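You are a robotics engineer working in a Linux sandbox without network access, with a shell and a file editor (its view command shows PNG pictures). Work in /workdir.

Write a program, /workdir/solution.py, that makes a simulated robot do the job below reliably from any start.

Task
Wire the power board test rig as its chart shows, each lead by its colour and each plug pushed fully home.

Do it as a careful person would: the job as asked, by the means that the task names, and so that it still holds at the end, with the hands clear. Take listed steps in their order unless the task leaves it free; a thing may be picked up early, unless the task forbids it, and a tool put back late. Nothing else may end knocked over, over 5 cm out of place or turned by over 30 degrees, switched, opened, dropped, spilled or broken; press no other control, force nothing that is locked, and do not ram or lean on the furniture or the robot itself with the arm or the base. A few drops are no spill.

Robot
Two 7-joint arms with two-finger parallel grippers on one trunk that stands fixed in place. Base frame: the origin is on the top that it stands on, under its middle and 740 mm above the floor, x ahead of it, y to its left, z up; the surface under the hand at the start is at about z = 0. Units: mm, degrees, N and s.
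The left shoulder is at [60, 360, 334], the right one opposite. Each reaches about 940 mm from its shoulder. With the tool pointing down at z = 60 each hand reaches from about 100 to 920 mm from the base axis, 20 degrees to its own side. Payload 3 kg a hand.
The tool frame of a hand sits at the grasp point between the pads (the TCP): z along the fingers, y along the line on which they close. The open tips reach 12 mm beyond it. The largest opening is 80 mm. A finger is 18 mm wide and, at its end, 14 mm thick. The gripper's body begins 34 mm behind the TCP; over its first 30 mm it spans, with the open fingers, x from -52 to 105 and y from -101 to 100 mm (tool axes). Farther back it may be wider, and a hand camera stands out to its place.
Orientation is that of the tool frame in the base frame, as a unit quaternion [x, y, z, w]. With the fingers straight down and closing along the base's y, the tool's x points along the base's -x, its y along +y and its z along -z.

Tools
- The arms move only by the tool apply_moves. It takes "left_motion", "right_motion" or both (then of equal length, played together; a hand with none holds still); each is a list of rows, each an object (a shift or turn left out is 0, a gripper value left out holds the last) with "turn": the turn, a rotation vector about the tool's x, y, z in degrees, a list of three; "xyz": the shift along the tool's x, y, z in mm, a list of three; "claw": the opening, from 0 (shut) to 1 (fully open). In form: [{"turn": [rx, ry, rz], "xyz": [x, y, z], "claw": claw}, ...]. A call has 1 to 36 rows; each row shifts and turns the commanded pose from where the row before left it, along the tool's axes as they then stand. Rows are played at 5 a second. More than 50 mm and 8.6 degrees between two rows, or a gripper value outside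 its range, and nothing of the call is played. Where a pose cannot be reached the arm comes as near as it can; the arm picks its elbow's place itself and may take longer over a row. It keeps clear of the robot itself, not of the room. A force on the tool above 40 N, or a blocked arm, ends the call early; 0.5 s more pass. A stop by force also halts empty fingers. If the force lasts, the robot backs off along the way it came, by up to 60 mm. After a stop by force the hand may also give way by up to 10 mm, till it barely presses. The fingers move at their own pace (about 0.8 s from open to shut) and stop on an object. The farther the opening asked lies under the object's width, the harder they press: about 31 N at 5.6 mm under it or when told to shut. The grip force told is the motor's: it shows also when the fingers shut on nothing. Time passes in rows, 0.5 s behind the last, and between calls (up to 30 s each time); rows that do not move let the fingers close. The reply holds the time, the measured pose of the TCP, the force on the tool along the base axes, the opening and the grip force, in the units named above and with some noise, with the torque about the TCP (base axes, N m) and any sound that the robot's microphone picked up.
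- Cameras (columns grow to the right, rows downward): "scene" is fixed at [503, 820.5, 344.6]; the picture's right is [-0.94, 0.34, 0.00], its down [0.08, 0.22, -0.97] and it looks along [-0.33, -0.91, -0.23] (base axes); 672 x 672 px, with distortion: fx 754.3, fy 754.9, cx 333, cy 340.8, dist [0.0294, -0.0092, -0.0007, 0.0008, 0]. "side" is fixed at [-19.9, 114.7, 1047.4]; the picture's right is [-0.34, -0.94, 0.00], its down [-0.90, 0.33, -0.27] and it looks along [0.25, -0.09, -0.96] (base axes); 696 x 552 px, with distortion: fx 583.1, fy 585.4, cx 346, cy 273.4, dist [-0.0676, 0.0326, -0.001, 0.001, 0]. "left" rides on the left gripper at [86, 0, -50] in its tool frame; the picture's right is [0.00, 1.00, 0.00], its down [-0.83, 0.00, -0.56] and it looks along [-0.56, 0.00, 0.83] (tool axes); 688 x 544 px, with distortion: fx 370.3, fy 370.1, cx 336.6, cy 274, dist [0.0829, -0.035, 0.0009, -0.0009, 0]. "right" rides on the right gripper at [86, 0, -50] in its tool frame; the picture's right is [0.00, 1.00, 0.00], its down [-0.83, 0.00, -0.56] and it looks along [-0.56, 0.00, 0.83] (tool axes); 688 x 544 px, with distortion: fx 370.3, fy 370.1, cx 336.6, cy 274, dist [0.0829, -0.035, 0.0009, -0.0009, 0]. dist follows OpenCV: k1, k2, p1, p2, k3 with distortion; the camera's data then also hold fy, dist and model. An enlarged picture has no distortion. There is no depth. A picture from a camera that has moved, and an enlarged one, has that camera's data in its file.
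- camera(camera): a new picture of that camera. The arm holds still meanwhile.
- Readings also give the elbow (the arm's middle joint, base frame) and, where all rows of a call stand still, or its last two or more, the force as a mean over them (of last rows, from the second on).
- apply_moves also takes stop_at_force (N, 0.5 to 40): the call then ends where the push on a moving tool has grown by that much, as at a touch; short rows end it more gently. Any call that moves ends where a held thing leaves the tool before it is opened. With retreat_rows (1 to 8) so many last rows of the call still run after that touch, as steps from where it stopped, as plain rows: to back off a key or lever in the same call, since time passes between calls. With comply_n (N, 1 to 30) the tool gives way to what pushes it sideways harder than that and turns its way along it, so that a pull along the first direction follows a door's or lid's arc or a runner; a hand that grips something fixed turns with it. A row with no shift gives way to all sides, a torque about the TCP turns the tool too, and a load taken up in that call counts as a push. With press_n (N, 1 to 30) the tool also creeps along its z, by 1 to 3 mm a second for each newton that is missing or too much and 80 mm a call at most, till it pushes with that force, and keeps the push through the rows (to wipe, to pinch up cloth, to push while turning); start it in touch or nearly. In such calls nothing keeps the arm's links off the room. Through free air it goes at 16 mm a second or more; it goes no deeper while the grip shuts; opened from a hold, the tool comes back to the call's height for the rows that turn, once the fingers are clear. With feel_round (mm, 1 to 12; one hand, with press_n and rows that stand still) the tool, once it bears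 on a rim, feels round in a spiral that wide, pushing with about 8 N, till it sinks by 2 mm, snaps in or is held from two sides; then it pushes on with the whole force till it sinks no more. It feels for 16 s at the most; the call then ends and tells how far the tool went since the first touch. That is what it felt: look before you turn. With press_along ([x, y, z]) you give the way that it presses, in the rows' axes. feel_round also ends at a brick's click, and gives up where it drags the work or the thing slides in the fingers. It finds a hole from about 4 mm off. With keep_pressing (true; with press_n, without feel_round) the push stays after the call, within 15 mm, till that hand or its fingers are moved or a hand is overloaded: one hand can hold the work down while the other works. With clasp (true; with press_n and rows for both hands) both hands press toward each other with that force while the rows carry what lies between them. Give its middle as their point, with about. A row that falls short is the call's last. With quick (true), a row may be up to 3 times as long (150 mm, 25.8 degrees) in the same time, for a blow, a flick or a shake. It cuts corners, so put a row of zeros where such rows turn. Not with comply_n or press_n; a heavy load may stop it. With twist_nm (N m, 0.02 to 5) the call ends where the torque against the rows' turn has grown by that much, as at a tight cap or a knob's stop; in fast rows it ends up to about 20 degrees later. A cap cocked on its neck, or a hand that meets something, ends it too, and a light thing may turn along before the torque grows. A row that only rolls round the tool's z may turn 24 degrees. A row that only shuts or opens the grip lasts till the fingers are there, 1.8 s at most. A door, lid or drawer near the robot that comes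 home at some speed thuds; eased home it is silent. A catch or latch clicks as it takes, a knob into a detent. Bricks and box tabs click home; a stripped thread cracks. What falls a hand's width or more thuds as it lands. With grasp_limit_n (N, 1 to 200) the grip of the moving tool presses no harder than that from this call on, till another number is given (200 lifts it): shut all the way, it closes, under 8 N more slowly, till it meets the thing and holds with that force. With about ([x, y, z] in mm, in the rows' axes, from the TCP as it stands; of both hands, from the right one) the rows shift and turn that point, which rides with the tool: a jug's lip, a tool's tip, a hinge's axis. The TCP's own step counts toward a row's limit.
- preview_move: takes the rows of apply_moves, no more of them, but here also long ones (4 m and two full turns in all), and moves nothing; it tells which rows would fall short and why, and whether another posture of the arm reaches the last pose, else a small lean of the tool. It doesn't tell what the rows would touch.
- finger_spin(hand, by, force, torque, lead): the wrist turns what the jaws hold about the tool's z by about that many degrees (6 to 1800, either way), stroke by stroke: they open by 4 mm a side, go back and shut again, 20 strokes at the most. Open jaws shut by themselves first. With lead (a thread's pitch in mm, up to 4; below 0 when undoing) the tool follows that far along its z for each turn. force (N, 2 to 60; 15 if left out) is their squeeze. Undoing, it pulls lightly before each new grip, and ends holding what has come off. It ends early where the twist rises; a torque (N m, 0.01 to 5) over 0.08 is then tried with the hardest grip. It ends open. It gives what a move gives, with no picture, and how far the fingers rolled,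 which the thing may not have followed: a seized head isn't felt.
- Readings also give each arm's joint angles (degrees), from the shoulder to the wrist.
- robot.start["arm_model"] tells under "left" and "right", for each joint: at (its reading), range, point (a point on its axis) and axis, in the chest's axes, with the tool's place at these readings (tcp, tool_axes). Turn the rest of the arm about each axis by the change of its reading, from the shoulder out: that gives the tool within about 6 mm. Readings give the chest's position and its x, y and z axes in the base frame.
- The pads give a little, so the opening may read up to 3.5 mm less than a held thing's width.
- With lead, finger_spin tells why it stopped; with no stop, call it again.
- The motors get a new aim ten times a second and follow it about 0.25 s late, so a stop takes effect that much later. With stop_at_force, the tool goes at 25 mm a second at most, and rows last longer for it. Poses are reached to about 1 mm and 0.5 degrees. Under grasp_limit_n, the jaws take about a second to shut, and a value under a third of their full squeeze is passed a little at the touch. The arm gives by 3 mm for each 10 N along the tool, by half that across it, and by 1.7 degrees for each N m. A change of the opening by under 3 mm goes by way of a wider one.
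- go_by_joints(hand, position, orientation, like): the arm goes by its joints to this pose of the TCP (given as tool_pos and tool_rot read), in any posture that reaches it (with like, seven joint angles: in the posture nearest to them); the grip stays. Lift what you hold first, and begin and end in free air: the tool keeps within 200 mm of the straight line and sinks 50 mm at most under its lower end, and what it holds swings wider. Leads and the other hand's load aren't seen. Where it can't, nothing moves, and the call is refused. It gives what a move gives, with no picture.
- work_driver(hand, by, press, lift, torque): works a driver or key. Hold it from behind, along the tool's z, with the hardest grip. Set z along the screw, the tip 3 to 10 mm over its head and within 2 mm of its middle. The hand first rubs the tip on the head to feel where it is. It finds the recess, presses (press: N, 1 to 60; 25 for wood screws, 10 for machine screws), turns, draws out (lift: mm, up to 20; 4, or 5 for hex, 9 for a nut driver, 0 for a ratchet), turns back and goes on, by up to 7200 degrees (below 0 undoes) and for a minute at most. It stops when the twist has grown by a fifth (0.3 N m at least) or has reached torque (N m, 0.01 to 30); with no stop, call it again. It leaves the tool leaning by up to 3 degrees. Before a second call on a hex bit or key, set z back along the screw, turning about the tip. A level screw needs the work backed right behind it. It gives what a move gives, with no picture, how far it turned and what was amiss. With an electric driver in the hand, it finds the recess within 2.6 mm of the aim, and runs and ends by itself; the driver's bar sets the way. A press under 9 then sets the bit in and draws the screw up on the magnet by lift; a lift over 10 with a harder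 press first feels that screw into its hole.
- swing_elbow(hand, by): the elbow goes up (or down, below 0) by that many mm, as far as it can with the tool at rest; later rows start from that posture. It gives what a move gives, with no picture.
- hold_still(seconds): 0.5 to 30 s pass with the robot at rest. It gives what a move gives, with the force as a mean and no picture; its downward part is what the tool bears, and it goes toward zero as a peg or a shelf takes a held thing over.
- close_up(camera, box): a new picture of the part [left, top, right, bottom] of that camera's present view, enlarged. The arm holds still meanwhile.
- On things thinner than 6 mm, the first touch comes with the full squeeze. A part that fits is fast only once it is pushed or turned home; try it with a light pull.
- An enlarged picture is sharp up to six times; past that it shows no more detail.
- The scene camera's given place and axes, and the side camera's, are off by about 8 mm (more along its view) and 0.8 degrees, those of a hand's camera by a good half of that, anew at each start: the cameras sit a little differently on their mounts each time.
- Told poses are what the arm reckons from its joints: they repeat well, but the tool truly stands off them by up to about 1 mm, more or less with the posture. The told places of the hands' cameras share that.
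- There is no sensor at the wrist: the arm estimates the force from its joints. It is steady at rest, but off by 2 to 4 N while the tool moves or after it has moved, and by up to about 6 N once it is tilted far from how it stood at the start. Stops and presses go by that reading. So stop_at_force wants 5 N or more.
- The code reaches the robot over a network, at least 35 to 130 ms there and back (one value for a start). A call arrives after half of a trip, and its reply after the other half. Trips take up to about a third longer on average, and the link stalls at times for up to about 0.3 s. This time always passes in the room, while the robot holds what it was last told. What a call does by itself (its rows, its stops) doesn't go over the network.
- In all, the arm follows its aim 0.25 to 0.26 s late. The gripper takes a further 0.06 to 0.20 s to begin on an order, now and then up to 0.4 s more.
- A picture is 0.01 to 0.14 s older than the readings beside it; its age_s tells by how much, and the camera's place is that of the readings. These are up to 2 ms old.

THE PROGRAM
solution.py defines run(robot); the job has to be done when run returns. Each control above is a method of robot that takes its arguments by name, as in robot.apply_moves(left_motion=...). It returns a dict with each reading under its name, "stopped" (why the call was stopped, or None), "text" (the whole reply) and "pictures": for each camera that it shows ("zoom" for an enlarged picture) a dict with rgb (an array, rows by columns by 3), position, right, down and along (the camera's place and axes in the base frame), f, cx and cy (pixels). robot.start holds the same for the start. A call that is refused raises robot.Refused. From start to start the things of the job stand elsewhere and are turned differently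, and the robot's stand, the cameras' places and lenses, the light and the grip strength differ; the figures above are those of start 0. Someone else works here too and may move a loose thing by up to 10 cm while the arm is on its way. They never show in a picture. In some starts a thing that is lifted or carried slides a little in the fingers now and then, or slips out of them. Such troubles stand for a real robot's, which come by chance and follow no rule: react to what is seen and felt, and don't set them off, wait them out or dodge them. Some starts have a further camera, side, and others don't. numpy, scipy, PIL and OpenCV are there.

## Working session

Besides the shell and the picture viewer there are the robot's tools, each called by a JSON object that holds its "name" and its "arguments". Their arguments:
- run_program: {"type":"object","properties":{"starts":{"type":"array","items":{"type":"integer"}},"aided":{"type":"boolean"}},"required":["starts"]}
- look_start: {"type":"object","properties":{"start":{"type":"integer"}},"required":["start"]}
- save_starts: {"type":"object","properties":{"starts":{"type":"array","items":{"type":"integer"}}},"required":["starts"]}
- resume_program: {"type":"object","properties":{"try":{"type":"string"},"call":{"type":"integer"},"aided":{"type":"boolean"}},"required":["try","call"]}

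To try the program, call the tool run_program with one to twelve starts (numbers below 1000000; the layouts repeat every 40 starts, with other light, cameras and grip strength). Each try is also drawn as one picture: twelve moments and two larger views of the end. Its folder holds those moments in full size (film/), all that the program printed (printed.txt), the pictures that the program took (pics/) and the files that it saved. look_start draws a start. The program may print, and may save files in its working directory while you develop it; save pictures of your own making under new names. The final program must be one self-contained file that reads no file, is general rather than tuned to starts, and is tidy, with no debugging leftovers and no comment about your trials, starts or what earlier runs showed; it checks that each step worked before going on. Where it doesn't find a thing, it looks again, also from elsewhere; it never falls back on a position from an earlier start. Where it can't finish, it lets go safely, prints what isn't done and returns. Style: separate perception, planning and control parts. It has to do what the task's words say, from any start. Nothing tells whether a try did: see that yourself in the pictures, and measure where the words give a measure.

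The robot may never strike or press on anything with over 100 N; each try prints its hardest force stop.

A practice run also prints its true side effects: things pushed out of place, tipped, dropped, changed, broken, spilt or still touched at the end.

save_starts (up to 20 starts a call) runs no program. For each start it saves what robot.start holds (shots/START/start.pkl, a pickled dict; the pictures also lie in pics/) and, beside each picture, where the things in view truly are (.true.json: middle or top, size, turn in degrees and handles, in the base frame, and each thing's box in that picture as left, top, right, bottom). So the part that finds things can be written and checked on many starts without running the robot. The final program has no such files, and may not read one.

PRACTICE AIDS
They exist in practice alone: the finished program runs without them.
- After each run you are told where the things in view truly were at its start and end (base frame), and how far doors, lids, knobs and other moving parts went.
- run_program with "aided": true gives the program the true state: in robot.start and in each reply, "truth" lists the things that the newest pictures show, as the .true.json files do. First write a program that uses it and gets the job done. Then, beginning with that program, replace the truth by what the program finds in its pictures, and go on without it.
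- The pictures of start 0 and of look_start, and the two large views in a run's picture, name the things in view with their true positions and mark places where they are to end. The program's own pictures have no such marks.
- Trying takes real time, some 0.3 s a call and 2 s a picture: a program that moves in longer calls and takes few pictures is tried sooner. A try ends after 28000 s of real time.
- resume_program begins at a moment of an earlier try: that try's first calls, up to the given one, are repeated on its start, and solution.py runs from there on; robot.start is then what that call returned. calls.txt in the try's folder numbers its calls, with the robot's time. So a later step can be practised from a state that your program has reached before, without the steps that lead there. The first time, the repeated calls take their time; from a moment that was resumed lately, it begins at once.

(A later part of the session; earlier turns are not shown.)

```bash
cd /workdir && cat src/c_sockets.py src/d_things.py
```

```text
# ---- Sockets -------------------------------------------------------------------------

def disc_contrast(flat, radius, gap):
    """How clearly a disc of that radius (pixels) stands out all round, at each pixel."""
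    steps = []
    for direction in circle_directions(12)[:, :2]:
        inner, outer = (np.roll(flat, -np.round(direction * r).astype(int), (0, 1))
                        for r in (radius - gap, radius + gap))
        steps.append(outer - inner)
    steps = np.array(steps)
    return np.sort(np.sum(steps * unit(steps.mean(0)), -1), 0)[1]


def fit_ring(view, guess):
    """The middle of the socket ring near guess and the share of its rim seen, or None."""
    directions = circle_directions(48)
    middle = np.array(guess, float)
    radius = RING_RADIUS
    for reach in (3.5, 2.0):
        radii = np.arange(radius - reach, radius + reach + 0.01, 0.125)
        points = middle + directions[:, None] * radii[:, None]
        colours = view.sample(points)
        across = unit(np.median(colours[:, -1] - colours[:, 0], 0))
        slope = ndimage.gaussian_filter1d(colours @ across, 3, axis=1, order=1, mode="nearest")
        rim = np.interp(peak_positions(slope), np.arange(len(radii)), radii)
        usable = view.shows(points[:, -1]) & (slope.max(1) > 0.3 * np.median(slope.max(1)))
        design = np.column_stack([directions[:, :2], np.ones(len(rim))])
        good = usable
        for tolerance in (1.5, 0.8, 0.5, 0.35):
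            if good.sum() < 16:
                return None
            fit = np.linalg.lstsq(design[good], rim[good], rcond=None)[0]
            good = usable & (np.abs(design @ fit - rim) < tolerance)
        middle[:2] += fit[:2]
        radius = fit[2]
    return (middle, good.mean()) if abs(radius - RING_RADIUS) < 1.0 else None


def find_rings(view):
    """The middles of the free sockets that a view shows."""
    grid = level_grid((220.0, 480.0), (-480.0, 480.0), PANEL_Z, 0.8)
    flat = np.sqrt(cv2.GaussianBlur(view.sample(grid), (0, 0), 1.0))
    score = disc_contrast(flat, RING_RADIUS / 0.8, 2.4) * view.shows(grid, 12)
    rings = []
    for index in peaks(score, 15, 0.5)[:30]:
        ring = fit_ring(view, grid[tuple(index)])
        if ring and ring[1] > 0.75:
            rings.append(ring[0])
    rings = np.reshape(rings, (-1, 3))
    return rings[largest_row(rings)]


def largest_row(points):
    """Which points lie on the fullest straight row that runs across in front of the robot."""
    best = np.zeros(len(points), bool)
    for point in points:
        for slope in np.linspace(-0.2, 0.2, 21):
            near = np.abs(points[:, 0] - point[0] - slope * (points[:, 1] - point[1])) < 6
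            if near.sum() > best.sum():
                best = near
    return best & (best.sum() > 2)


def group_sightings(views):
    """For each socket, from left to right, its (view, pixel) in the views that show it."""
    groups = []
    for view in views:
        rings = find_rings(view)
        for ring in rings:
            near = [g for g in groups if np.linalg.norm(np.mean(g["places"], 0) - ring) < 17]
            if not near:
                groups.append({"places": [], "seen": []})
                near = groups[-1:]
            near[0]["places"].append(ring)
            near[0]["seen"].append((view, view.project(ring)))
    groups = [g for g in groups if len(g["seen"]) >= 2]
    groups.sort(key=lambda g: -g["places"][0][1])
    return [g["seen"] for g in groups]


def calibrate(views):
    """The camera's mount and the sockets' places that best explain the views, or None if a socket is missing."""
    sightings = group_sightings(views)
    if len(sightings) != SOCKET_COUNT:
        return None

    def misfit(unknowns):
        mount, sockets = unknowns[:6], unknowns[6:].reshape(-1, 3)
        for view in views:
            view.set_mount(mount)
        errors = [view.project(socket) - pixel for socket, seen in zip(sockets, sightings) for view, pixel in seen]
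        return np.concatenate([*errors, (sockets[:, 2] - PANEL_Z) * 0.3, mount * 0.02])

    guess = [np.mean([view.on_level(pixel, PANEL_Z) for view, pixel in seen], 0) for seen in sightings]
    fit = least_squares(misfit, np.concatenate([np.zeros(6), *guess]), loss="soft_l1", f_scale=0.4)
    if np.median(np.abs(misfit(fit.x))) > 0.6:
        return None
    return fit.x[:6], fit.x[6:].reshape(-1, 3)


# ---- Colours and the chart -----------------------------------------------------------

# The leads' colours, as multiples of a neutral grey in the same light.
TINTS = {"red": (1.12, 0.34, 0.31), "yellow": (1.33, 1.10, 0.28), "green": (0.39, 0.74, 0.43),
         "blue": (0.34, 0.53, 1.00)}
COLOURS = [*TINTS, "black"]


def chroma(tint):
    level = np.mean(tint, -1, keepdims=True)
    return (tint - level) / (level + 0.1)


def colour_shares(image, neutral, width):
    """How far each pixel has each of COLOURS, from 0 to 1. Black is what is dark and under width pixels wide."""
    tint = cv2.GaussianBlur(image, (0, 0), 0.7) / np.asarray(neutral, np.float32)
    typical = chroma(np.array(list(TINTS.values()), np.float32))
    along = chroma(tint) @ unit(typical).T.astype(np.float32)
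    shares = np.clip(along / np.linalg.norm(typical, axis=1) * 1.4 - 0.2, 0, 1) * (along == along.max(-1, keepdims=True))
    level = tint.mean(-1)
    size = 2 * int(width / 2) + 1
    ground = cv2.blur(cv2.morphologyEx(level, cv2.MORPH_CLOSE, np.ones((size, size), np.uint8)), (size, size))
    black = np.clip((0.65 - level / ground) / 0.22, 0, 1) * np.clip(1 - 2 * shares.max(-1), 0, 1)
    return np.dstack([shares, black]).astype(np.float32)


def read_chart(view, sockets):
    """For each colour, the two sockets that the chart joins with it; None if the chart can't be read.

    The chart draws the sockets in the rig's own order, and a line drops from each of them.
    """
    across, height = np.meshgrid(np.arange(380.0, -380.0, -1) + sockets[:, 1].mean(), np.arange(20.0, 220.0))
    sheet = view.sample(np.stack([sockets[:, 0].mean() + 140 + 0.31 * height, across, height], -1))
    paper = np.percentile(sheet[:80, 280:-280].reshape(-1, 3), 70, axis=0)
    shares = colour_shares(sheet, 0.8 * paper, 16)
    votes = Counter()
    for row in np.where(shares.max(-1) > 0.4, shares.argmax(-1), -1):
        runs = [(colour, len(list(run))) for colour, run in groupby(row) if colour >= 0]
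        lines = tuple(colour for colour, width in runs if 3 <= width <= 10)
        if sorted(lines) == sorted(2 * list(range(len(COLOURS)))):
            votes[lines] += 1
    if not votes or max(votes.values()) < 5:
        return None
    lines = np.array(max(votes, key=votes.get))
    return {colour: np.flatnonzero(lines == k).tolist() for k, colour in enumerate(COLOURS)}
```

```bash
cd /workdir && cat src/e_leads.py
```

```text
# ---- Leads ---------------------------------------------------------------------------

MAP_STEP = 1.25


@dataclass
class Plug:
    """A plug's pose: the middle of its barrel's front face, and the way its pin points."""
    front: np.ndarray
    direction: np.ndarray

    def point(self, back):
        return self.front - np.asarray(back)[..., None] * self.direction

    def in_frame(self, position, axes):
        return Plug((self.front - position) @ axes, self.direction @ axes)


class Sight:
    """What a view shows of the leads, in the picture and on a level grid.

    solid tells for points how far they are from the things that can hide the table.
    """

    def __init__(self, view, grid, solid):
        self.view, self.grid = view, grid
        coarse = grid[::3, ::3]
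        clear = view.shows(coarse) & ~view.behind_fingers(coarse)
        for share in np.array([0, 15, 36, 60, 85, 110, 150, 200, 250, 300]) / (view.position[2] - grid[0, 0, 2]):
            if share < 0.9:
                clear &= solid(coarse + share * (view.position - coarse)) > 1
        self.clear = np.kron(clear, np.ones((3, 3), bool))[:grid.shape[0], :grid.shape[1]]
        neutral = np.median(view.sample(coarse)[clear] if clear.any() else view.image.reshape(-1, 3), 0)
        distance = np.linalg.norm(view.position - grid.mean((0, 1)))
        self.shares = colour_shares(view.image, neutral, 30 * view.focal[0] / min(distance, 1.2 * view.position[2]))
        self.maps = {colour: self.sample(colour, grid) * self.clear for colour in COLOURS}

    def sample(self, colour, points):
        return self.view.sample(points, np.ascontiguousarray(self.shares[..., COLOURS.index(colour)]))


def patch_means(flat, cells, headings, along, across):
    """For each cell and heading, a map's mean over a patch: a range along the heading, and one on both sides of it."""
    ahead, aside = np.meshgrid(np.arange(along[0], along[1] + 0.1, 2.5), np.arange(across[0], across[1] + 0.1, 1.5))
    offsets = np.concatenate([ahead + 1j * aside, ahead - 1j * aside]).ravel() / MAP_STEP
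    offsets = np.exp(1j * np.radians(headings))[..., None] * offsets
    padded = np.pad(flat, 50)
    steps = np.round(offsets.real).astype(int) * padded.shape[1] + np.round(offsets.imag).astype(int)
    return padded.ravel()[((cells + 50) @ (padded.shape[1], 1))[:, None, None] + steps].mean(-1)


def spaced(places, scores, least, spacing):
    """Indices of the places that score over least, the best first and none within spacing of a better one."""
    chosen = []
    for index in np.argsort(-scores)[:np.sum(scores > least)]:
        if not chosen or np.linalg.norm(places[chosen] - places[index], axis=1).min() > spacing:
            chosen.append(index)
    return chosen


def spot_plugs(sights, colour):
    """Whatever looks like a plug of that colour lying on the sights' grids, the likeliest first."""
    pattern = [((-12.5, 12.5), (1, 4), 1), ((-15, 15), (8.5, 11.5), -1), ((17, 32), (1, 4), -0.8), ((-27, -17), (1, 1), 0.3)]
    headings = np.arange(0, 360, 10)
    places, scores = [], []
    for sight in sights:
        flat = sight.maps[colour]
        cells = np.argwhere(cv2.blur(flat, (7, 7)) > 0.55)[::2]
        places.append(sight.grid[tuple(cells.T)])
        scores.append(sum(weight * patch_means(flat, cells, headings, *patch) for *patch, weight in pattern))
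    places, scores = np.concatenate(places), np.concatenate(scores)
    directions = compass(headings[scores.argmax(1)])
    return [Plug(places[k] + BARREL_LENGTH / 2 * directions[k], directions[k])
            for k in spaced(places, scores.max(1), 0.75, 32)]


def outline_contrast(sight, colour, plug, gap):
    """How well the outline of a barrel in that pose lies on an edge of that colour, from 0 to 1."""
    ray = unit(plug.point(BARREL_LENGTH / 2) - sight.view.position)
    side = unit(np.cross(plug.direction, ray))
    far = np.cross(side, plug.direction) * -np.sign(plug.direction @ ray)
    ahead = unit(plug.direction - ray * (plug.direction @ ray))
    stations = plug.point(np.linspace(2, 25, 12))
    angles = np.radians([-55, -45, -35, 35, 45, 55])[:, None]
    rim = plug.front + PLUG_RADIUS * (np.cos(angles) * far + np.sin(angles) * side)
    edge = np.concatenate([stations + PLUG_RADIUS * side, stations - PLUG_RADIUS * side, rim])
    outward = np.repeat([side, -side, ahead], [len(stations), len(stations), len(rim)], 0)
    shares = sight.sample(colour, edge + np.linspace(-gap, gap, 6)[:, None, None] * outward)
    return np.mean(shares[:3] - shares[3:])


def fit_plug(sights, colour, guess):
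    """The pose near guess that best fits sights from several places, and how well it fits in the worst one."""
    def posed(change):
        rise = np.radians(3 * change[4])
        direction = compass(bearing(guess.direction) + 3 * change[3]) * np.cos(rise) + UP * np.sin(rise)
        return Plug(guess.point(BARREL_LENGTH / 2) + slide @ change[:3] + direction * BARREL_LENGTH / 2, direction)

    def misfit(change, gap):
        contrast = np.mean([outline_contrast(sight, colour, posed(change), gap) for sight in sights])
        return 2e-4 * (change[2] ** 2 / 10 + change[4] ** 2) - contrast

    towards = sights[0].view.position - guess.front
    slide = np.column_stack([X_AXIS, Y_AXIS, 2 * towards / towards[2]])
    change = min((np.array([0, 0, rise, 0, 0.0]) for rise in range(0, 25, 2)), key=lambda start: misfit(start, 5.0))
    for gap in (4.0, 2.0, 1.0):
        simplex = change + gap / 2 * np.vstack([np.zeros(5), np.eye(5)])
        change = minimize(misfit, change, (gap,), "Nelder-Mead",
                          options={"initial_simplex": simplex, "xatol": 0.05, "fatol": 1e-3}).x
    plug = posed(change)
    quality = min(outline_contrast(sight, colour, plug, 2.0) for sight in sights)
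    if plug.point(BARREL_LENGTH / 2)[2] < PLUG_RADIUS + 2:
        plug = Plug(np.append(plug.front[:2], PLUG_RADIUS), compass(bearing(plug.direction)))
    return plug, quality


@dataclass
class Rod:
    """A short, straight piece of a lead: a part of its cable, or a barrel."""
    middle: np.ndarray
    heading: float
    radius: float


def fit_rod(sights, colour, guess):
    """The rod near guess, at any height, on which the sights agree; and how clearly they show it."""
    aside, height, swing = (values.ravel() for values in np.meshgrid(
        np.arange(-18.0, 19), np.arange(guess.radius, 55, 2.5), np.arange(-24, 25, 8)))
    across = compass(guess.heading + 90)
    middles = guess.middle * (1, 1, 0) + aside[:, None] * across + height[:, None] * UP
    line = middles[:, None] + np.linspace(-10, 10, 7)[:, None] * compass(guess.heading + swing)[:, None]

    def share(sight, offset):
        return np.mean([sight.sample(colour, line + side * offset * across) for side in (-1, 1)], (0, 2))

    clearness = np.min([share(sight, guess.radius - 1.2) - share(sight, guess.radius + 2.5) for sight in sights], 0)
    best = np.argmax(clearness - (np.abs(aside) + height) / 400)
    return Rod(middles[best], guess.heading + swing[best], guess.radius), clearness[best]


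class Survey:
    """Where the leads lie, from sights that share a grid."""

    def __init__(self, sights):
        self.grid = sights[0].grid
        nearness = [sight.clear / np.linalg.norm(self.grid - sight.view.position, axis=-1) for sight in sights]
        best = np.argmax(nearness, 0)
        self.maps = {colour: np.choose(best, [sight.maps[colour] for sight in sights]) for colour in COLOURS}
        self.plugs = {colour: spot_plugs(sights, colour) for colour in COLOURS}

    def cells(self, points):
        cells = np.round((points - self.grid[0, 0])[..., :2] / MAP_STEP).astype(int)
        return np.clip(cells, 0, np.array(self.grid.shape[:2]) - 1)

    def hindrance(self, colour, places, headings):
        """How much other leads are in the way of fingers that take hold at places: 0 is not at all, 1 is badly."""
        others = np.max([flat for other, flat in self.maps.items() if other != colour], 0)
        cells, headings = self.cells(np.reshape(places, (-1, 3))), np.reshape(headings, (-1, 1))
        between, under = (patch_means(others, cells, headings, (-10, 10), across)[:, 0] for across in ((0, 8), (9, 22)))
        return (5 * between + 2.5 * under).reshape(np.shape(places)[:-1])

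    def trail(self, colour, plug, bridge):
        """The part of a colour's map that hangs together with a plug, over gaps of up to bridge mm."""
        shown = self.maps[colour] > 0.45
        parts = ndimage.label(ndimage.distance_transform_edt(~shown) <= bridge / 2 / MAP_STEP, np.ones((3, 3)))[0]
        return shown & (parts == parts[tuple(self.cells(plug.point(BARREL_LENGTH / 2)))])

    def lies_on_top(self, colour, plugs):
        """Whether the cable shows unbroken from one plug to the other, so that no lead lies across it."""
        return bool(self.trail(colour, plugs[0], 0)[tuple(self.cells(plugs[1].point(BARREL_LENGTH / 2)))])

    def holds(self, colour, plug):
        """Where a plug can be dragged by: its barrel, and the places where its cable runs straight and alone."""
        flat, headings = self.maps[colour], np.arange(0, 180, 10)
        cells = np.argwhere(self.trail(colour, plug, 16))
        scores = (patch_means(flat, cells, headings, (-10, 10), (0.5, 0.5))
                  - patch_means(flat, cells, headings, (-10, 10), (4.5, 6))
                  - 2 * patch_means(flat, cells, headings, (-10, 10), (7.5, 20)))
        places = self.grid[tuple(cells.T)]
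        return [Rod(plug.point(14), bearing(plug.direction), PLUG_RADIUS)] + [
            Rod(np.append(places[k, :2], CABLE_RADIUS), headings[scores[k].argmax()], CABLE_RADIUS)
            for k in spaced(places, scores.max(1), 0.45, 18) if 45 < np.linalg.norm(places[k] - plug.front) < 240]
```

```bash
cd /workdir && cat src/g_arm.py src/h_routes.py
```

```text
# ======================================================================================
# Planning
# ======================================================================================

# ---- The arms and the room -----------------------------------------------------------

# Spheres (x, y, z, radius) in the tool frame that cover the wrist, the hand and its camera.
WRIST_SPHERES = [(0, 0, -242, 52), (0, 0, -197, 50), (0, 0, -160, 46), (0, 0, -125, 46), (0, 62, -122, 30)]
HAND_SPHERES = ([(0, y, -78, 30) for y in (-75, -38, 0, 38, 75)]
                + [(x, y, -43, 9) for x in (-12, 12) for y in np.linspace(-93, 93, 11)]
                + [(-47, y, z, 6) for y in (-11, 11) for z in (-50, -76)]
                + [(89, 0, -66, 19), (58, 0, -80, 10)])
FINGER_SPHERES = [(x, side * y, z, 3) for x in (-6, 6) for side in (-1, 1) for y, z in ((19, 2), (29, -27))]
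TOOL_SPHERES = np.array(WRIST_SPHERES + HAND_SPHERES + FINGER_SPHERES, float)
UPPER_ARM, FOREARM, WRIST = slice(0, 5), slice(7, 11), slice(13, 20)    # indices into Arm.spheres
HAND = slice(-len(HAND_SPHERES + FINGER_SPHERES), None)


class Arm:
    """Kinematics of one arm. Postures q come in arrays with one row of joint angles each."""

    def __init__(self, name, model, chest, chest_axes):
        self.name = name
        self.limits = np.array(model["range"], float)
        self.reference = np.array(model["at"], float)
        self.points = np.array(model["point"]) @ chest_axes + chest
        self.axes = unit(np.array(model["axis"]) @ chest_axes)
        self.tcp = np.array(model["tcp"]) @ chest_axes + chest
        self.tool = Rotation.from_matrix((np.array(model["tool_axes"]) @ chest_axes).T).as_matrix()
        self.skew = np.array([np.cross(np.eye(3), axis) for axis in self.axes])

    def frames(self, q):
        """The tool's place and axes, and each joint's point and axis."""
        angle = np.radians(np.atleast_2d(q) - self.reference)[..., None, None]
        joints = np.eye(3) + np.sin(angle) * self.skew + (1 - np.cos(angle)) * (self.skew @ self.skew)
        turned = np.broadcast_to(np.eye(3), (len(angle), 3, 3))
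        shift = np.zeros((len(angle), 3))
        points, axes = [], []
        for j in range(7):
            points.append(turned @ self.points[j] + shift)
            axes.append(turned @ self.axes[j])
            turned = turned @ joints[:, j]
            shift = points[-1] - turned @ self.points[j]
        return turned @ self.tcp + shift, turned @ self.tool, np.stack(points, 1), np.stack(axes, 1)

    def solve(self, q, position, axes=None, steps=4):
        """Moves the joints as little as possible to a tool pose, as the robot's own control does.

        Without axes only the place is held. Also returns what is left of the error, in mm.
        """
        lever = 300.0
        q = np.array(np.atleast_2d(q), float)
        for _ in range(steps):
            at, tool, points, joint_axes = self.frames(q)
            error = (position - at) / lever
            jacobian = np.cross(joint_axes, at[:, None] - points) / lever
            if axes is not None:
                twist = Rotation.from_matrix(axes @ tool.transpose(0, 2, 1)).as_rotvec()
                error = np.concatenate([error, twist], 1)
                jacobian = np.concatenate([jacobian, joint_axes], 2)
            normal = jacobian.transpose(0, 2, 1) @ jacobian + 1e-4 * np.eye(error.shape[1])
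            change = (jacobian @ np.linalg.solve(normal, error[..., None]))[..., 0]
            change *= np.minimum(1, 0.5 / np.maximum(np.abs(change).max(1, keepdims=True), 1e-9))
            q = np.clip(q + np.degrees(change), *self.limits.T)
        return q, np.linalg.norm(error, axis=1) * lever

    def postures(self, position, axes, tries=120):
        """A spread of the ordinary postures that reach a tool pose: none with the shoulder turned over."""
        seeds = np.random.default_rng(0).uniform((-90, -30, -90, 100, -150, -10, -190), (90, 60, 90, 165, 150, 110, 100),
                                                 (tries, 7))
        q, error = self.solve(seeds, position, axes, steps=22)
        q = q[(error < 0.5) & np.all(np.abs(q[:, :3]) < (125, 75, 125), 1)]
        return q[np.unique(np.round(q / 14), axis=0, return_index=True)[1]]

    def joint_margin(self, q):
        return np.minimum(q - self.limits[:, 0], self.limits[:, 1] - q).min(-1)

    def base_distance(self, points):
        foot = self.points[0] * (1, 1, 0)
        return reduce(np.minimum, [segment_distance(points, foot, self.points[0]) - 66,
                                   segment_distance(points, foot - 95 * X_AXIS + 50 * UP, foot) - 74,
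                                   box_distance(points, foot - (160, 97, 50), foot + (40, 97, 30))])

    def spheres(self, q):
        at, tool, points, axes = self.frames(q)
        shoulder, elbow, wrist = points[:, 1], points[:, 3], points[:, 5]
        forearm = axes[:, 4] * np.sign(np.sum(axes[:, 4] * (wrist - elbow), 1))[:, None]
        links = [(shoulder + k * axes[:, 1], 62) for k in (-60, 60)]
        links += [(shoulder + k * (points[:, 2] - shoulder), 62) for k in (0.35, 0.6, 0.85)]
        links += [(elbow + k * axes[:, 3], 58) for k in (-50, 50)]
        links += [(wrist - k * forearm, 60) for k in (370, 300, 230)]
        links += [(wrist - k * forearm + side * axes[:, 5], 38) for k, side in ((170, 60), (115, 78), (65, 85))]
        links += [(wrist + 65 * axes[:, 5], 55), (wrist, 55)]
        centres = np.concatenate([np.stack([centre for centre, _ in links], 1),
                                  at[:, None] + TOOL_SPHERES[:, :3] @ tool.transpose(0, 2, 1)], 1)
        return centres, np.concatenate([[radius for _, radius in links], TOOL_SPHERES[:, 3]])


def box_distance(points, low, high):
    x, y, z = (np.maximum(low[k] - points[..., k], points[..., k] - high[k]) for k in range(3))
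    outside = np.sqrt(np.maximum(x, 0) ** 2 + np.maximum(y, 0) ** 2 + np.maximum(z, 0) ** 2)
    return outside + np.minimum(np.maximum(np.maximum(x, y), z), 0)


def segment_distance(points, start, end):
    offset, span = points - np.asarray(start, float), np.subtract(end, start, dtype=float)
    along = np.clip(offset @ span / (span @ span), 0, 1)
    return np.sqrt((offset - along[..., None] * span) ** 2 @ np.ones(3))


def trunk_distance(points):
    """The distance to the robot's trunk, with its bracket and its camera post."""
    return reduce(np.minimum, [segment_distance(points, (0, 0, -50), (0, 0, 20)) - 62,
                               box_distance(points, (-106, -28, 60), (88, 28, 117)),
                               segment_distance(points, (-9, 0, 107), (-200, 0, 1020)) - 25])


def sphere_gaps(centres, radii, other_centres, other_radii):
    """For each sphere, the gap to the nearest of the others."""
    square = (np.sum(centres ** 2, -1)[..., None] + np.sum(other_centres ** 2, -1)[..., None, :]
              - 2 * centres @ np.swapaxes(other_centres, -1, -2))
    return (np.sqrt(np.maximum(square, 0)) - other_radii).min(-1) - radii


class Room:
    """What the arms must keep clear of. The rig's parts are placed from its sockets."""

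    def __init__(self, arms):
        self.arms = arms
        self.resting = {}                       # each arm's posture while the other one works
        self.plugged = []                       # the sockets that hold a plug
        self.row_x, self.left_y, self.right_y = 300.0, 400.0, -230.0    # a wide berth till the rig is seen

    def place_rig(self, sockets):
        self.row_x, self.left_y, self.right_y = sockets[:, 0].mean(), sockets[0, 1] + 33, sockets[-1, 1] - 31

    @property
    def front_x(self):
        return self.row_x - 19

    def case_distance(self, points):
        return box_distance(points, (self.front_x, self.right_y, -99), (self.row_x + 108, self.left_y, PANEL_Z))

    def furniture_distance(self, points, in_transit):
        x, z = points[..., 0] - self.row_x, points[..., 2]
        displays = np.maximum(
            box_distance(points, (self.row_x + 55, self.right_y, 0), (self.row_x + 108, self.left_y, 100)),
            (55 - x) * 0.84 + (z - PANEL_Z) * 0.54)
        chart = np.maximum((122 - x) * 0.955 + z * 0.296, z - 275)
        gaps = [z, self.case_distance(points), displays, chart, 320 - x, points[..., 1] - (self.right_y - 290)]
        for socket in self.plugged:
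            gaps.append(segment_distance(points, socket, socket + 34 * UP) - PLUG_RADIUS)
        if in_transit:
            gaps.append(z - ARCH_TOP)
        return reduce(np.minimum, gaps)

    def robot_distance(self, points):
        return reduce(np.minimum, [arm.base_distance(points) for arm in self.arms.values()], trunk_distance(points))

    def solid_distance(self, points):
        """The distance to the fixed things that can hide a part of the table."""
        return np.minimum(self.case_distance(points), self.robot_distance(points))

    def robot_gaps(self, arm, centres, radii):
        """Each sphere's gap to the trunk, to both arms' bases, to the other arm and to its own arm."""
        gaps = trunk_distance(centres) - radii
        for other in self.arms.values():
            first = FOREARM.start if other is arm else 0
            gaps[:, first:] = np.minimum(gaps, other.base_distance(centres) - radii)[:, first:]
            if other is not arm:
                other_centres, other_radii = other.spheres(self.resting[other.name])
                gaps = np.minimum(gaps, sphere_gaps(centres, radii, other_centres[0], other_radii) - 10)
        for part, own in ((slice(WRIST.start, None), UPPER_ARM), (HAND, slice(FOREARM.start, WRIST.start))):
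            gaps[:, part] = np.minimum(gaps[:, part], sphere_gaps(centres[:, part], radii[part],
                                                                  centres[:, own], radii[own]))
        return gaps

    def furniture_safety(self, centres, radii, in_transit):
        wanted = np.full(len(radii), 30.0)
        wanted[HAND] = 20.0 if in_transit else 6.0
        return ((self.furniture_distance(centres, in_transit) - radii) / wanted).min(1)

    def safety(self, arm, q, in_transit=False):
        """1 where a posture has ample room in every respect, down to 0 at a touch or a joint's limit."""
        q = np.atleast_2d(q)
        centres, radii = arm.spheres(q)
        body = self.robot_gaps(arm, centres, radii).min(1)
        inside = -box_distance(centres[:, -1], (-100, -600, -100), (700, 600, 650))
        return np.min([self.furniture_safety(centres, radii, in_transit), (body - 6) / 24, inside / 30,
                       arm.joint_margin(q) / 10, np.ones(len(q))], 0)

    def tool_safety(self, keys):
        """The same for the tool alone at an array of keys, whichever arm is to take them."""
        flat = np.reshape(keys, (-1, 5))
        centres, radii = flat[:, None, :3] + TOOL_SPHERES[:, :3] @ attitude(flat).transpose(0, 2, 1), TOOL_SPHERES[:, 3]
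        body = (self.robot_distance(centres) - radii).min(1)
        return np.minimum(self.furniture_safety(centres, radii, False), (body - 6) / 24).reshape(np.shape(keys)[:-1])


# ---- Routes --------------------------------------------------------------------------
# A tool pose is written as a key: x, y, z, heading, lean. The heading is the compass direction
# of the hand's camera side. With a lean over 0 that side is low and the fingers point away from it.

SAFE = 0.35                                     # the least safety that a route may have
HOVER_Z = ARCH_TOP + 35


def key_at(position, heading, lean):
    x, y, z = np.moveaxis(np.asarray(position, float), -1, 0)
    return np.stack(np.broadcast_arrays(x, y, z, heading, lean), -1)


def shifted(key, shift):
    return key + np.concatenate([shift, np.zeros(np.shape(shift)[:-1] + (2,))], -1)


def hover(key):
    """The key straight above, clear of all cables. The hand comes and goes that way, so that it hooks none."""
    return shifted(key, np.multiply.outer(HOVER_Z - key[..., 2], UP))


def attitude(key):
    key = np.asarray(key, float)
    return Rotation.from_euler("ZY", key[..., 3:], degrees=True).as_matrix() @ axes_from(-UP, X_AXIS)


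def trace(route, length=30.0, angle=7.5):
    """Splits a route (keys along the first axis, possibly in batches) into short steps."""
    steps = []
    for start, end in zip(route[:-1], route[1:]):
        change = end - start
        count = max(np.linalg.norm(change[..., :3], axis=-1).max(initial=0) / length,
                    np.linalg.norm(change[..., 3:], axis=-1).max(initial=0) / angle)
        count = max(1, int(np.ceil(count)))
        steps += [start + change * k / count for k in range(1, count + 1)]
    return steps


def rehearse(room, arm, q, route):
    """Plays routes from the postures q, one of each per row. Gives the least safety met, and the last postures."""
    q = np.array(np.atleast_2d(q), float)
    route = [np.broadcast_to(key, (len(q), 5)) for key in route]
    least = np.ones(len(q))
    for key in trace(route, 35.0, 9.0):
        alive = np.flatnonzero(least > 0)
        if not len(alive):
            break
        moved, error = arm.solve(q[alive], key[alive, :3], attitude(key[alive]), steps=3)
        swing = np.abs(moved - q[alive]).max(1)
        least[alive] = np.min([least[alive], room.safety(arm, moved), (45 - swing) / 15, 2 - error], 0)
        q[alive] = moved
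    return least, q


def safe_postures(room, arm, key, in_transit=True):
    """Postures at a key, with their safety; those that are like the arm's present one come first."""
    present = room.resting[arm.name]
    nearest, error = arm.solve(present, key[:3], attitude(key), steps=20)
    q = np.concatenate([nearest[error < 0.5], arm.postures(key[:3], attitude(key))])
    if not len(q):
        return q, np.zeros(0)
    safety = room.safety(arm, q, in_transit)
    order = np.argsort(np.abs(q - present).sum(1) / 600 - safety)
    order = order[safety[order] > SAFE]
    return q[order], safety[order]


def find_way(room, arm, goal):
    """Postures through which the empty hand can go from where it is to the goal, or None."""
    start = room.resting[arm.name]
    aloft = room.safety(arm, start, True)[0] > 0
    needed = min(0.8, room.safety(arm, [start, goal], aloft).min() - 0.1)

    def clear(a, b):
        count = 2 + int(np.abs(b - a).max() / 4)
        return room.safety(arm, np.linspace(a, b, count), aloft).min() >= needed

    if clear(start, goal):
        return [goal]
    random = np.random.default_rng(0)
    trees = ([(start, None)], [(goal, None)])
    for attempt in range(1500):
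        grown, other = trees[attempt % 2], trees[1 - attempt % 2]
        aim = start + (goal - start) * random.random(7) + random.normal(0, 15 + attempt / 25, 7)
        parent = min(grown, key=lambda node: np.sum((node[0] - aim) ** 2))
        aim = parent[0] + (aim - parent[0]) * min(1, 60 / np.abs(aim - parent[0]).max())
        if not clear(parent[0], aim):
            continue
        grown.append((aim, parent))
        mate = min(other, key=lambda node: np.sum((node[0] - aim) ** 2))
        if clear(aim, mate[0]):
            way = branch(grown[-1])[::-1] + branch(mate)
            return shortened(way if attempt % 2 == 0 else way[::-1], clear)[1:]
    return None


def branch(node):
    return [node[0]] + (branch(node[1]) if node[1] else [])


def shortened(way, clear):
    for far in range(len(way) - 1, 0, -1):
        if far == 1 or clear(way[0], way[far]):
            return [way[0]] + shortened(way[far:], clear)
    return way


def viewpoint(target, heading, lean, distance):
    """The key from which the hand's camera looks at a target."""
    axes = attitude(key_at(target, heading, lean))
    return key_at(target - axes @ (CAMERA_AT + distance * CAMERA_AXES[:, 2]), heading, lean)
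```

```bash
cd /workdir && cat src/i_plans.py src/j_shifts.py
```

```text
# ---- Plugging in ---------------------------------------------------------------------
# The hand takes a lying plug from above, with its camera over the cable. It sets the pin against the
# front of an instrument and rolls the plug upright between the loosened pads; then it pushes it home.

GRASP_BACK = 22.5                               # from the barrel's front to the middle of the pads
WALL_HEADING, WALL_LEAN = 180.0, -10.0          # the tool's attitude at the instrument's front
LAST_SLANT = 2.0                                # how far from upright the front can bring a plug
LIFT = 50.0 * UP


@dataclass
class Tether:
    """Where a plug's cable runs to, and how far from there the hand may take the plug."""
    anchor: np.ndarray
    reach: float = np.inf

    def allows(self, route):
        distances = np.linalg.norm(np.array(route)[..., :3] - self.anchor, axis=-1)
        return distances.max(0) <= np.maximum(self.reach, distances[0] + 5)

    def winding(self, route):
        """The most that the cable, which leaves on the camera's side, gets wound round the fingers."""
        steps = np.array([route[0], *trace(route)])
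        winding = steps[..., 3] - np.unwrap(bearing(self.anchor - steps[..., :3]), period=360, axis=0)
        return np.abs(winding - winding[0] + wrapped(winding[0])).max(0)


@dataclass
class Plan:
    hand: str
    posture: np.ndarray                         # at the first key of the approach
    approach: list
    onward: list                                # the keys that follow the grasp
    merit: float

    @property
    def grasp(self):
        return self.approach[-1]


def grasp_key(point, heading, lean, depth):
    """The key at which the ends of the pads lie round a point and reach by depth under it."""
    slope = np.radians(lean)
    back = (12 * np.cos(slope) + 9 * np.abs(np.sin(slope)) - depth) / np.cos(slope)
    return key_at(point + (back * np.sin(slope))[..., None] * compass(heading)
                  + (back * np.cos(slope))[..., None] * UP, heading, lean)


def plug_grasp(plug, lean):
    point = plug.point(GRASP_BACK)
    return grasp_key(point, bearing(-plug.direction), lean, np.minimum(point[..., 2] - 1.2, 9.0))


def approach_keys(room, grasp):
    """A lookout on the roomier side, the key above the grasp, a lookout on the way down, and the grasp."""
    sides = shifted(hover(grasp), 80 * compass(grasp[3] + np.array([90, -90])))
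    roomier = np.argmax(room.tool_safety(sides).clip(max=2) - np.linalg.norm(sides[:, :2] - (300, 0), axis=1) / 1000)
    return [sides[roomier], hover(grasp), shifted(grasp, 85 * UP), grasp]


def arrivals_for(room, arm, route):
    """Postures from which an arm can play a route, the safest first; with their safety and where they end."""
    arrivals, _ = safe_postures(room, arm, route[0])
    safety, ends = rehearse(room, arm, arrivals, route)
    order = np.argsort(-np.minimum(safety, 0.8), kind="stable")[:np.sum(safety > SAFE)]
    return arrivals[order], np.minimum(safety[order], 0.8), ends[order]


def hinge_of(held):
    """The point that a held plug (given in the tool frame) turns about, and its pin's reach from there.

    It is the hindmost point of the barrel that the pads touch.
    """
    back = min(BARREL_LENGTH - 3, (held.front[0] - 9) / held.direction[0])
    return held.point(back), back + PIN_LENGTH


def pivot_keys(held, wall, heading, count):
    """Keys that bring a held plug upright with its pin on a wall (a point of it), and the plug as then held."""
    hinge, reach = hinge_of(held)
    axes = attitude(key_at(wall, heading, WALL_LEAN))
    slants = np.linspace(np.degrees(np.arccos(-(axes @ held.direction)[2])), LAST_SLANT, count)
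    keys = []
    for slant, height in zip(np.radians(slants), np.linspace(22, 33, count)):
        direction = np.array([np.sin(slant), 0, -np.cos(slant)])
        tip = np.array([wall[0] - PIN_RADIUS, wall[1], height])
        keys.append(key_at(tip - (reach - PIN_RADIUS) * direction - axes @ hinge, heading, WALL_LEAN))
    return keys, Plug(hinge + (reach - PIN_LENGTH) * direction @ axes, direction @ axes)


def seated_key(held, socket, heading):
    """The tool's key with the held plug upright and home in the socket."""
    key = key_at(socket, heading, np.degrees(np.arctan2(held.direction[0], held.direction[2])))
    return shifted(key, -attitude(key) @ held.front)


def socket_route(start, seated):
    """From the end of the pivot to just over the socket, clear of the plugs in the row."""
    over = shifted(seated, (PIN_LENGTH + 8) * UP)
    raised = np.array([start[0] - 6, start[1], over[2], *start[3:]])
    if abs(over[1] - start[1]) < 15:
        return [raised, over]
    return [shifted(raised, -35 * X_AXIS), shifted(over, -60 * X_AXIS), over]


def carry_routes(start, end, count):
    """Routes from start to end: straight ones first, then random ones that swing wide and turn either way."""
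    random = np.random.default_rng(1)
    wide = (np.arange(count) >= count // 6)[:, None]
    turn_by = wrapped(end[3] - start[3])
    ends = np.tile(end, (count, 1))
    ends[:, 3] = start[3] + turn_by - 360 * np.sign(turn_by) * (abs(turn_by) > 100) * (random.random(count) < 0.5)
    route = [np.tile(start, (count, 1))]
    for share in (0.3, 0.7):
        key = start + (ends - start) * np.clip(share + wide * random.uniform(-0.6, 0.6, (count, 5)), 0, 1)
        key[:, :3] += wide * random.uniform((-40, -30, 0), (70, 30, 50), (count, 3))
        key[:, 0] = np.minimum(key[:, 0], end[0] - 25)
        route.append(key)
    return [*route, ends]


def best_carry(room, arm, postures, start, onward, tether, count=90):
    """The best route from start to the first of the onward keys, from which the rest of them can be played too.

    Gives the index of the posture that it begins with, the route and its merit; or None.
    """
    route = carry_routes(start, onward[0], count)
    length = np.linalg.norm(np.diff(np.array(route)[..., :3], axis=0), axis=-1).sum(0)
    merit = -length / 2000 - np.maximum(tether.winding(route) - 140, 0) / 200
    chosen = np.flatnonzero(tether.allows(route))
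    if not len(chosen):
        return None
    index = np.arange(len(chosen)) % len(postures)
    route = [key[chosen] for key in route]
    safety, _ = rehearse(room, arm, postures[index], route + [route[-1] + key - onward[0] for key in onward[1:]])
    merit = np.where(safety > SAFE, np.minimum(safety, 0.8) + merit[chosen], -np.inf)
    best = np.argmax(merit)
    return (index[best], [key[best] for key in route], merit[best]) if safety[best] > SAFE else None


def plugging_keys(held, socket):
    """The keys from above the wall to the socket and out again, in outline."""
    pivot, upright = pivot_keys(held, socket - WALL_TO_SOCKET * X_AXIS, WALL_HEADING, 3)
    seated = seated_key(upright, socket, WALL_HEADING)
    before = shifted(pivot[0], -14 * X_AXIS)
    return [shifted(before, 35 * UP), before, *pivot, *socket_route(pivot[-1], seated), seated, hover(seated)]


def plan_plugging(room, plug, socket, tether, arms):
    """The best plan to take a lying plug to a socket by way of the wall, or None."""
    plans = []
    for lean in (0, 10, -10):
        grasp = plug_grasp(plug, lean)
        if room.tool_safety(grasp) < SAFE:
            continue
        approach, lifted = approach_keys(room, grasp), shifted(grasp, LIFT)
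        onward = plugging_keys(plug.in_frame(grasp[:3], attitude(grasp)), socket)
        for arm in arms:
            arrivals, safety, ends = arrivals_for(room, arm, [*approach, lifted])
            carry = len(ends) and best_carry(room, arm, ends[safety > safety[0] - 0.2][:7], lifted, onward, tether)
            if carry:
                index, route, merit = carry
                plans.append(Plan(arm.name, arrivals[index], approach, route, merit + safety[index] - 0.8))
        if any(plan.merit > 0.45 for plan in plans):
            break
    return max(plans, key=lambda plan: plan.merit, default=None)


# ---- Bringing a plug out into the open -----------------------------------------------
# A plug that lies too near an instrument, a plugged socket or the robot is first moved: the hand
# drags it by its cable, or rakes it away from the instruments with shut fingers.

@dataclass
class Stroke:
    """A way to move a plug, with a choice of level shifts for the hand and the merit of each."""
    kind: str                                   # "drag" or "rake"
    hold: Rod
    grasp: np.ndarray
    shifts: np.ndarray
    merits: np.ndarray


def stroke_keys(kind, grasp, shift):
    if kind == "rake":
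        return [shifted(grasp, shift)]
    return [shifted(grasp, 20 * UP), shifted(grasp, shift + 20 * UP), shifted(grasp, shift + 6 * UP)]


def towed(plug, leash, path):
    """Where a plug comes to lie when a point of its cable, leash mm away, is led along a path."""
    place, direction = plug.point(BARREL_LENGTH / 2), plug.direction
    for point in path:
        offset = (place - point) * (1, 1, 0)
        pulled = np.maximum(np.linalg.norm(offset, axis=-1, keepdims=True) - leash, 0)
        place, direction = place - pulled * unit(offset), unit(direction + pulled / 15 * unit(offset))
    return Plug(place + BARREL_LENGTH / 2 * direction, direction)


def comfort(room, plug):
    """How surely plugs that lie about so can be taken: 1 at best, 0 or less where they can't."""
    errors = np.array([(0, 0, 0, 0, 0), (8, 15, 0, 15, 0), (8, -15, 0, -15, 0), (-12, 15, 0, -15, 0), (-12, -15, 0, 15, 0)])
    roomy = np.clip(room.tool_safety(plug_grasp(plug, 0.0)[..., None, :] + errors) / 0.8, 0, 1).mean(-1)
    cramped = 1.5 * np.maximum(160 - plug.front[..., 0], 0) + np.maximum(np.abs(plug.front[..., 1]) - 280, 0)
    return roomy - cramped / 200


def outlook(room, survey, colour, plug):
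    """How well it would be for plugs to lie so."""
    return comfort(room, plug) - 0.3 * survey.hindrance(colour, plug.point(GRASP_BACK), bearing(plug.direction)).clip(max=1)


def rod_grasp(rod, heading, lean):
    return grasp_key(rod.middle, heading, lean, min(rod.middle[2], 10.0))


def drags(room, survey, colour, plug, tether):
    """The ways to drag a plug."""
    shifts = (np.array([30, 55, 80, 110, 145])[:, None, None] * compass(np.arange(0, 360, 20))).reshape(-1, 3)
    side, skew, lean = (values.ravel() for values in np.meshgrid((0, 180), (0, -35, 35), (0.0, 15, -15, -30, -45)))
    for hold in survey.holds(colour, plug):
        leash = np.linalg.norm(hold.middle - plug.point(BARREL_LENGTH / 2))
        ends = hold.middle + shifts
        moved = towed(plug, leash, [hold.middle + share * shifts for share in np.linspace(0, 1, 7)])
        if leash < 45:
            moved = Plug(plug.front + shifts, np.broadcast_to(plug.direction, shifts.shape))
        merits = (outlook(room, survey, colour, moved) - survey.hindrance(colour, hold.middle, hold.heading)
                  - (leash + np.linalg.norm(shifts, axis=1)) / 700)
        allowed = ((ends[:, 0] < room.front_x - 35) & (ends[:, 1] < max(hold.middle[1], room.left_y))
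                   & tether.allows([moved.front * 0 + plug.front, moved.front]))
        best = np.argsort(-merits)
        best = best[allowed[best]][:12]
        grasps = rod_grasp(hold, hold.heading + side + skew, lean)
        safety = np.where((skew == 0) | (hold.middle[0] < room.front_x - 60), room.tool_safety(grasps), 0)
        awkward = 0.3 * np.maximum(0.8 - safety, 0) + np.abs(lean) / 300 + np.abs(skew) / 200
        for k in np.flatnonzero(safety > SAFE) if len(best) else []:
            yield Stroke("drag", hold, grasps[k], shifts[best], merits[best] - awkward[k])


def rake_key(room, barrel, lean):
    """The key at which shut fingers come down between a barrel and the instruments, or on it if the gap is too small."""
    behind = barrel.middle[0] + barrel.radius + 12 + 15 * abs(compass(barrel.heading)[0])
    return grasp_key(np.array([min(behind, room.front_x - 11.5), barrel.middle[1], 1.2]), 180.0, lean, 0.0)


def rakes(room, survey, colour, plug):
    """The ways to rake a plug that lies along the instruments away from them."""
    if abs(plug.direction[0]) > 0.8 or plug.front[0] < room.front_x - 120:
        return
    barrel = Rod(plug.point(14), bearing(plug.direction), PLUG_RADIUS)
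    shifts = -np.arange(15.0, 125, 10)[:, None] * X_AXIS
    moved = Plug(plug.front + shifts, np.broadcast_to(np.sign(plug.direction[1]) * Y_AXIS, shifts.shape))
    merits = outlook(room, survey, colour, moved) + shifts[:, 0] / 400
    for lean in (0.0, 10.0, 20.0):
        grasp = rake_key(room, barrel, lean)
        slack = (barrel.middle[0] + PLUG_RADIUS + 9 - grasp[0]) * X_AXIS
        if room.tool_safety(grasp) > SAFE:
            yield Stroke("rake", barrel, grasp, shifts + slack,
                         merits - 0.3 * survey.hindrance(colour, grasp[:3], 180.0) - lean / 300)


def plan_stroke(room, stroke, arms):
    """The best plan for a stroke, or None."""
    approach, plans = approach_keys(room, stroke.grasp), []
    for arm in arms:
        arrivals, safety, ends = arrivals_for(room, arm, approach)
        if len(arrivals):
            start, shift = np.indices((min(len(arrivals), 4), len(stroke.shifts))).reshape(2, -1)
            onward = stroke_keys(stroke.kind, stroke.grasp, stroke.shifts[shift])
            safety = np.minimum(safety[start], rehearse(room, arm, ends[start], [stroke.grasp, *onward, hover(onward[-1])])[0])
            merits = np.where(safety > SAFE, stroke.merits[shift] + 0.3 * (safety - 0.8), -np.inf)
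            best = np.argmax(merits)
            if safety[best] > SAFE:
                onward = stroke_keys(stroke.kind, stroke.grasp, stroke.shifts[shift[best]])
                plans.append(Plan(arm.name, arrivals[start[best]], approach, onward, merits[best]))
    return max(plans, key=lambda plan: plan.merit, default=None)
```

```bash
cd /workdir && cat src/k_choice.py src/m_control.py
```

```text
# ---- What to do next -----------------------------------------------------------------

@dataclass
class Errand:
    kind: str                                   # "plug", "drag", "rake" or "unplug"
    colour: str
    plug: Plug                                  # the plug that it is for
    plan: Plan
    merit: float
    socket: int = None
    tether: Tether = None
    hold: Rod = None


class Progress:
    """What the job knows of the rig, what is done and what has been tried."""

    def __init__(self, sockets, wiring):
        self.sockets, self.wiring = sockets, wiring
        self.seated = set()
        self.lengths = dict.fromkeys(COLOURS, 0.0)      # the greatest span that each lead has shown
        self.tried = []                                 # kind, colour, hand and place of the errands so far

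    def free(self, colour):
        return [k for k in self.wiring[colour] if k not in self.seated]

    def tries(self, kind, colour, place, hand=None):
        """How often much the same has been tried before."""
        return sum((kind, colour) == past[:2] and hand in (None, past[2]) and np.linalg.norm((place - past[3])[:2]) < 14
                   for past in self.tried)

    def tether(self, colour):
        """What holds back the loose plug of a lead whose other plug is home."""
        home = [k for k in self.wiring[colour] if k in self.seated]
        if not home:
            return Tether(np.zeros(3))
        span = np.linalg.norm(np.subtract(*self.sockets[self.wiring[colour]]))
        return Tether(self.sockets[home[0]] + 40 * UP, max(self.lengths[colour] - 95, span + 70))


class Chooser:
    """Picks the next errand from a survey."""

    def __init__(self, room, progress, survey):
        self.room, self.progress, self.survey = room, progress, survey
        self.loose = {colour: sorted(survey.plugs[colour][:len(progress.free(colour))], key=lambda plug: -plug.front[1])
                      for colour in COLOURS if progress.free(colour)}
        for colour, plugs in self.loose.items():
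            if len(plugs) == 2:
                span = np.linalg.norm(plugs[0].front - plugs[1].front)
                progress.lengths[colour] = max(progress.lengths[colour], span)

    def urgency(self, colour):
        """A lead that is begun comes first; then those that lie on top, and of them the one nearest the instruments."""
        plugs = self.loose[colour]
        if len(self.progress.free(colour)) == 1:
            return 3.0
        if len(plugs) < 2:
            return -1.0
        return self.survey.lies_on_top(colour, plugs) + np.mean([plug.front[0] for plug in plugs]) / 300

    def arms_for(self, kind, colour, place):
        """The arms that have failed least at this."""
        tries = {name: self.progress.tries(kind, colour, place, name) for name in HANDS}
        return [self.room.arms[name] for name in HANDS if tries[name] == min(tries.values())]

    def plugging(self, colour):
        """The best way to plug in one of a lead's loose plugs, or None."""
        plugs, free, errands = self.loose[colour], self.progress.free(colour), []
        for n, plug in enumerate(plugs):
            place = plug.point(GRASP_BACK)
            for m, k in enumerate(free):
                socket, tether = self.progress.sockets[k], self.progress.tether(colour)
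                merit = (1 - self.survey.hindrance(colour, place, bearing(plug.direction))
                         - 0.45 * self.progress.tries("plug", colour, place))
                if len(plugs) == 2:
                    tether = Tether(plugs[1 - n].front)
                    path = [*np.linspace(place, socket - 75 * X_AXIS, 8), socket]
                    other = towed(plugs[1 - n], self.progress.lengths[colour] - 95, path)
                    merit += 0.8 * (comfort(self.room, other) - 1) - 0.3 * (n != m)
                errands.append(Errand("plug", colour, plug, None, merit - np.linalg.norm(socket - place) / 3000, k, tether))
        for errand in sorted(errands, key=lambda errand: -errand.merit):
            errand.plan = plan_plugging(self.room, errand.plug, self.progress.sockets[errand.socket], errand.tether,
                                        self.arms_for("plug", colour, errand.plug.point(GRASP_BACK)))
            if errand.plan:
                return errand
        return None

    def shifting(self, colour, plug):
        """The best way to bring a plug out into the open, or None."""
        strokes = [*drags(self.room, self.survey, colour, plug, self.progress.tether(colour)),
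                   *rakes(self.room, self.survey, colour, plug)]
        for stroke in strokes:
            stroke.merits = stroke.merits - 0.4 * self.progress.tries(stroke.kind, colour, stroke.hold.middle)
        best = None
        for stroke in sorted(strokes, key=lambda stroke: -stroke.merits.max())[:80]:
            if best and best.merit > stroke.merits.max() - 0.1:
                break
            plan = plan_stroke(self.room, stroke, self.arms_for(stroke.kind, colour, stroke.hold.middle))
            if plan and (not best or plan.merit > best.merit):
                best = Errand(stroke.kind, colour, plug, plan, plan.merit, hold=stroke.hold)
        return best

    def ease(self, colour, plug):
        """How readily a plug can be taken where it lies: 1 at best."""
        place = plug.point(GRASP_BACK)
        return (comfort(self.room, plug) - self.survey.hindrance(colour, place, bearing(plug.direction))
                - 0.45 * self.progress.tries("plug", colour, place))

    def errand_for(self, colour):
        """The next step for a lead: to plug it in if that looks well, else to shift its worse placed plug."""
        plugging = self.plugging(colour)
        if plugging and plugging.merit > 0.55:
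            return plugging
        for plug in sorted(self.loose[colour], key=lambda plug: self.ease(colour, plug)):
            shifting = (not plugging or self.ease(colour, plug) < 0.5) and self.shifting(colour, plug)
            if shifting and (not plugging or shifting.merit > plugging.merit):
                return shifting
        return plugging

    def next_errand(self):
        errands = []
        for colour in sorted(self.loose, key=self.urgency, reverse=True):
            errand = self.errand_for(colour)
            print(colour,'urg %.2f'%self.urgency(colour),[(p.front[:2].round().tolist(),int(bearing(p.direction))) for p in self.loose[colour]],dev_errand(errand))
            if errand and errand.merit > 0.3:
                return errand
            errands.append(errand)
        return max(filter(None, errands), key=lambda errand: errand.merit, default=None)


# ======================================================================================
# Control
# ======================================================================================

class Setback(Exception):
    """A step did not work out; the job takes stock and tries again."""


class Link:
    """The robot's controls, with its latest readings."""

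    def __init__(self, robot):
        self.robot = robot
        self.readings = dict(robot.start)

    def call(self, control, **arguments):
        try:
            reply = getattr(self.robot, control)(**arguments)
        except self.robot.Refused as refusal:
            raise Setback(f"{control} was refused: {refusal}") from refusal
        self.readings.update(reply)
        return reply


class Hand:
    """One arm with its gripper and its camera."""

    def __init__(self, link, room, name):
        self.link, self.room, self.name = link, room, name
        self.arm = room.arms[name]
        self.mount = np.zeros(6)
        room.resting[name] = self.reading("joint angles")

    def reading(self, what):
        return np.array(self.link.readings[f"{self.name}_{what}"], float)

    @property
    def position(self):
        return self.reading("tool_pos")

    @property
    def axes(self):
        return Rotation.from_quat(self.reading("tool_rot")).as_matrix()

    @property
    def key(self):
        axes = self.axes
        heading = bearing(axes[:, 1]) + 90
        return key_at(self.position, heading, np.degrees(np.arctan2(-axes[:, 2] @ compass(heading), -axes[2, 2])))

    @property
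    def opening(self):
        return float(self.reading("opening"))

    def call(self, control, **arguments):
        reply = self.link.call(control, **arguments)
        self.room.resting[self.name] = self.reading("joint angles")
        return reply

    def play(self, rows, **options):
        """Plays rows till one is stopped; gives the last reply."""
        for first in range(0, len(rows), 36):
            reply = self.call("apply_moves", **{f"{self.name}_motion": rows[first:first + 36]}, **options)
            if reply["stopped"]:
                break
        return reply

    def rows_along(self, route, length):
        position, axes = self.position, self.axes
        start = self.key
        start[3] = route[0][3] + wrapped(start[3] - route[0][3])
        rows = []
        for key in trace([start, *route], length):
            turned = Rotation.from_matrix(axes.T @ attitude(key)).as_rotvec(degrees=True)
            rows.append({"xyz": (axes.T @ (key[:3] - position)).tolist(), "turn": turned.tolist()})
            position, axes = key[:3], attitude(key)
        return rows

    def follow(self, *route, length=30.0, **options):
        """Takes the tool through the keys of a route, and makes sure that it got to the end."""
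        reply = self.play(self.rows_along(route, length), **options)
        if reply["stopped"]:
            raise Setback(f"the {self.name} hand was {reply['stopped']}")
        if np.linalg.norm(self.position - route[-1][:3]) > 8:
            raise Setback(f"the {self.name} hand fell short of its aim")

    def vet(self, *route):
        """Makes sure that a route, worked out from a closer look, has room."""
        start = self.key
        start[3] = route[0][3] + wrapped(start[3] - route[0][3])
        if rehearse(self.room, self.arm, self.room.resting[self.name], [start, *route])[0][0] < 0.1:
            raise Setback(f"the {self.name} hand has too little room there")

    def travel(self, goal):
        """Takes the empty hand to a posture through free air."""
        way = find_way(self.room, self.arm, goal)
        if way is None:
            raise Setback(f"the {self.name} arm finds no way")
        for stop in way:
            start = self.room.resting[self.name]
            count = int(np.ceil(np.abs(stop - start).max() / 70))
            for q in np.linspace(start, stop, count + 1)[1:]:
                at, tool = self.arm.frames(q)[:2]
                reply = self.call("go_by_joints", hand=self.name, position=at[0].tolist(), like=q.tolist(),
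                                  orientation=Rotation.from_matrix(tool[0]).as_quat().tolist())
                if reply["stopped"]:
                    raise Setback(f"the {self.name} hand was {reply['stopped']}")

    def travel_to(self, key):
        postures, _ = safe_postures(self.room, self.arm, key)
        if not len(postures):
            raise Setback(f"the {self.name} arm has no safe posture at {key.round()}")
        self.travel(postures[0])

    def open_to(self, width):
        self.play([{"claw": width / 80}])

    def grip(self, force):
        self.play([{"claw": 0.0}, {}], grasp_limit_n=force)

    def look(self, box=None):
        if box is None:
            return View(self.link.call("camera", camera=self.name)["pictures"][self.name], self.mount)
        return View(self.link.call("close_up", camera=self.name, box=box)["pictures"]["zoom"], self.mount)
```

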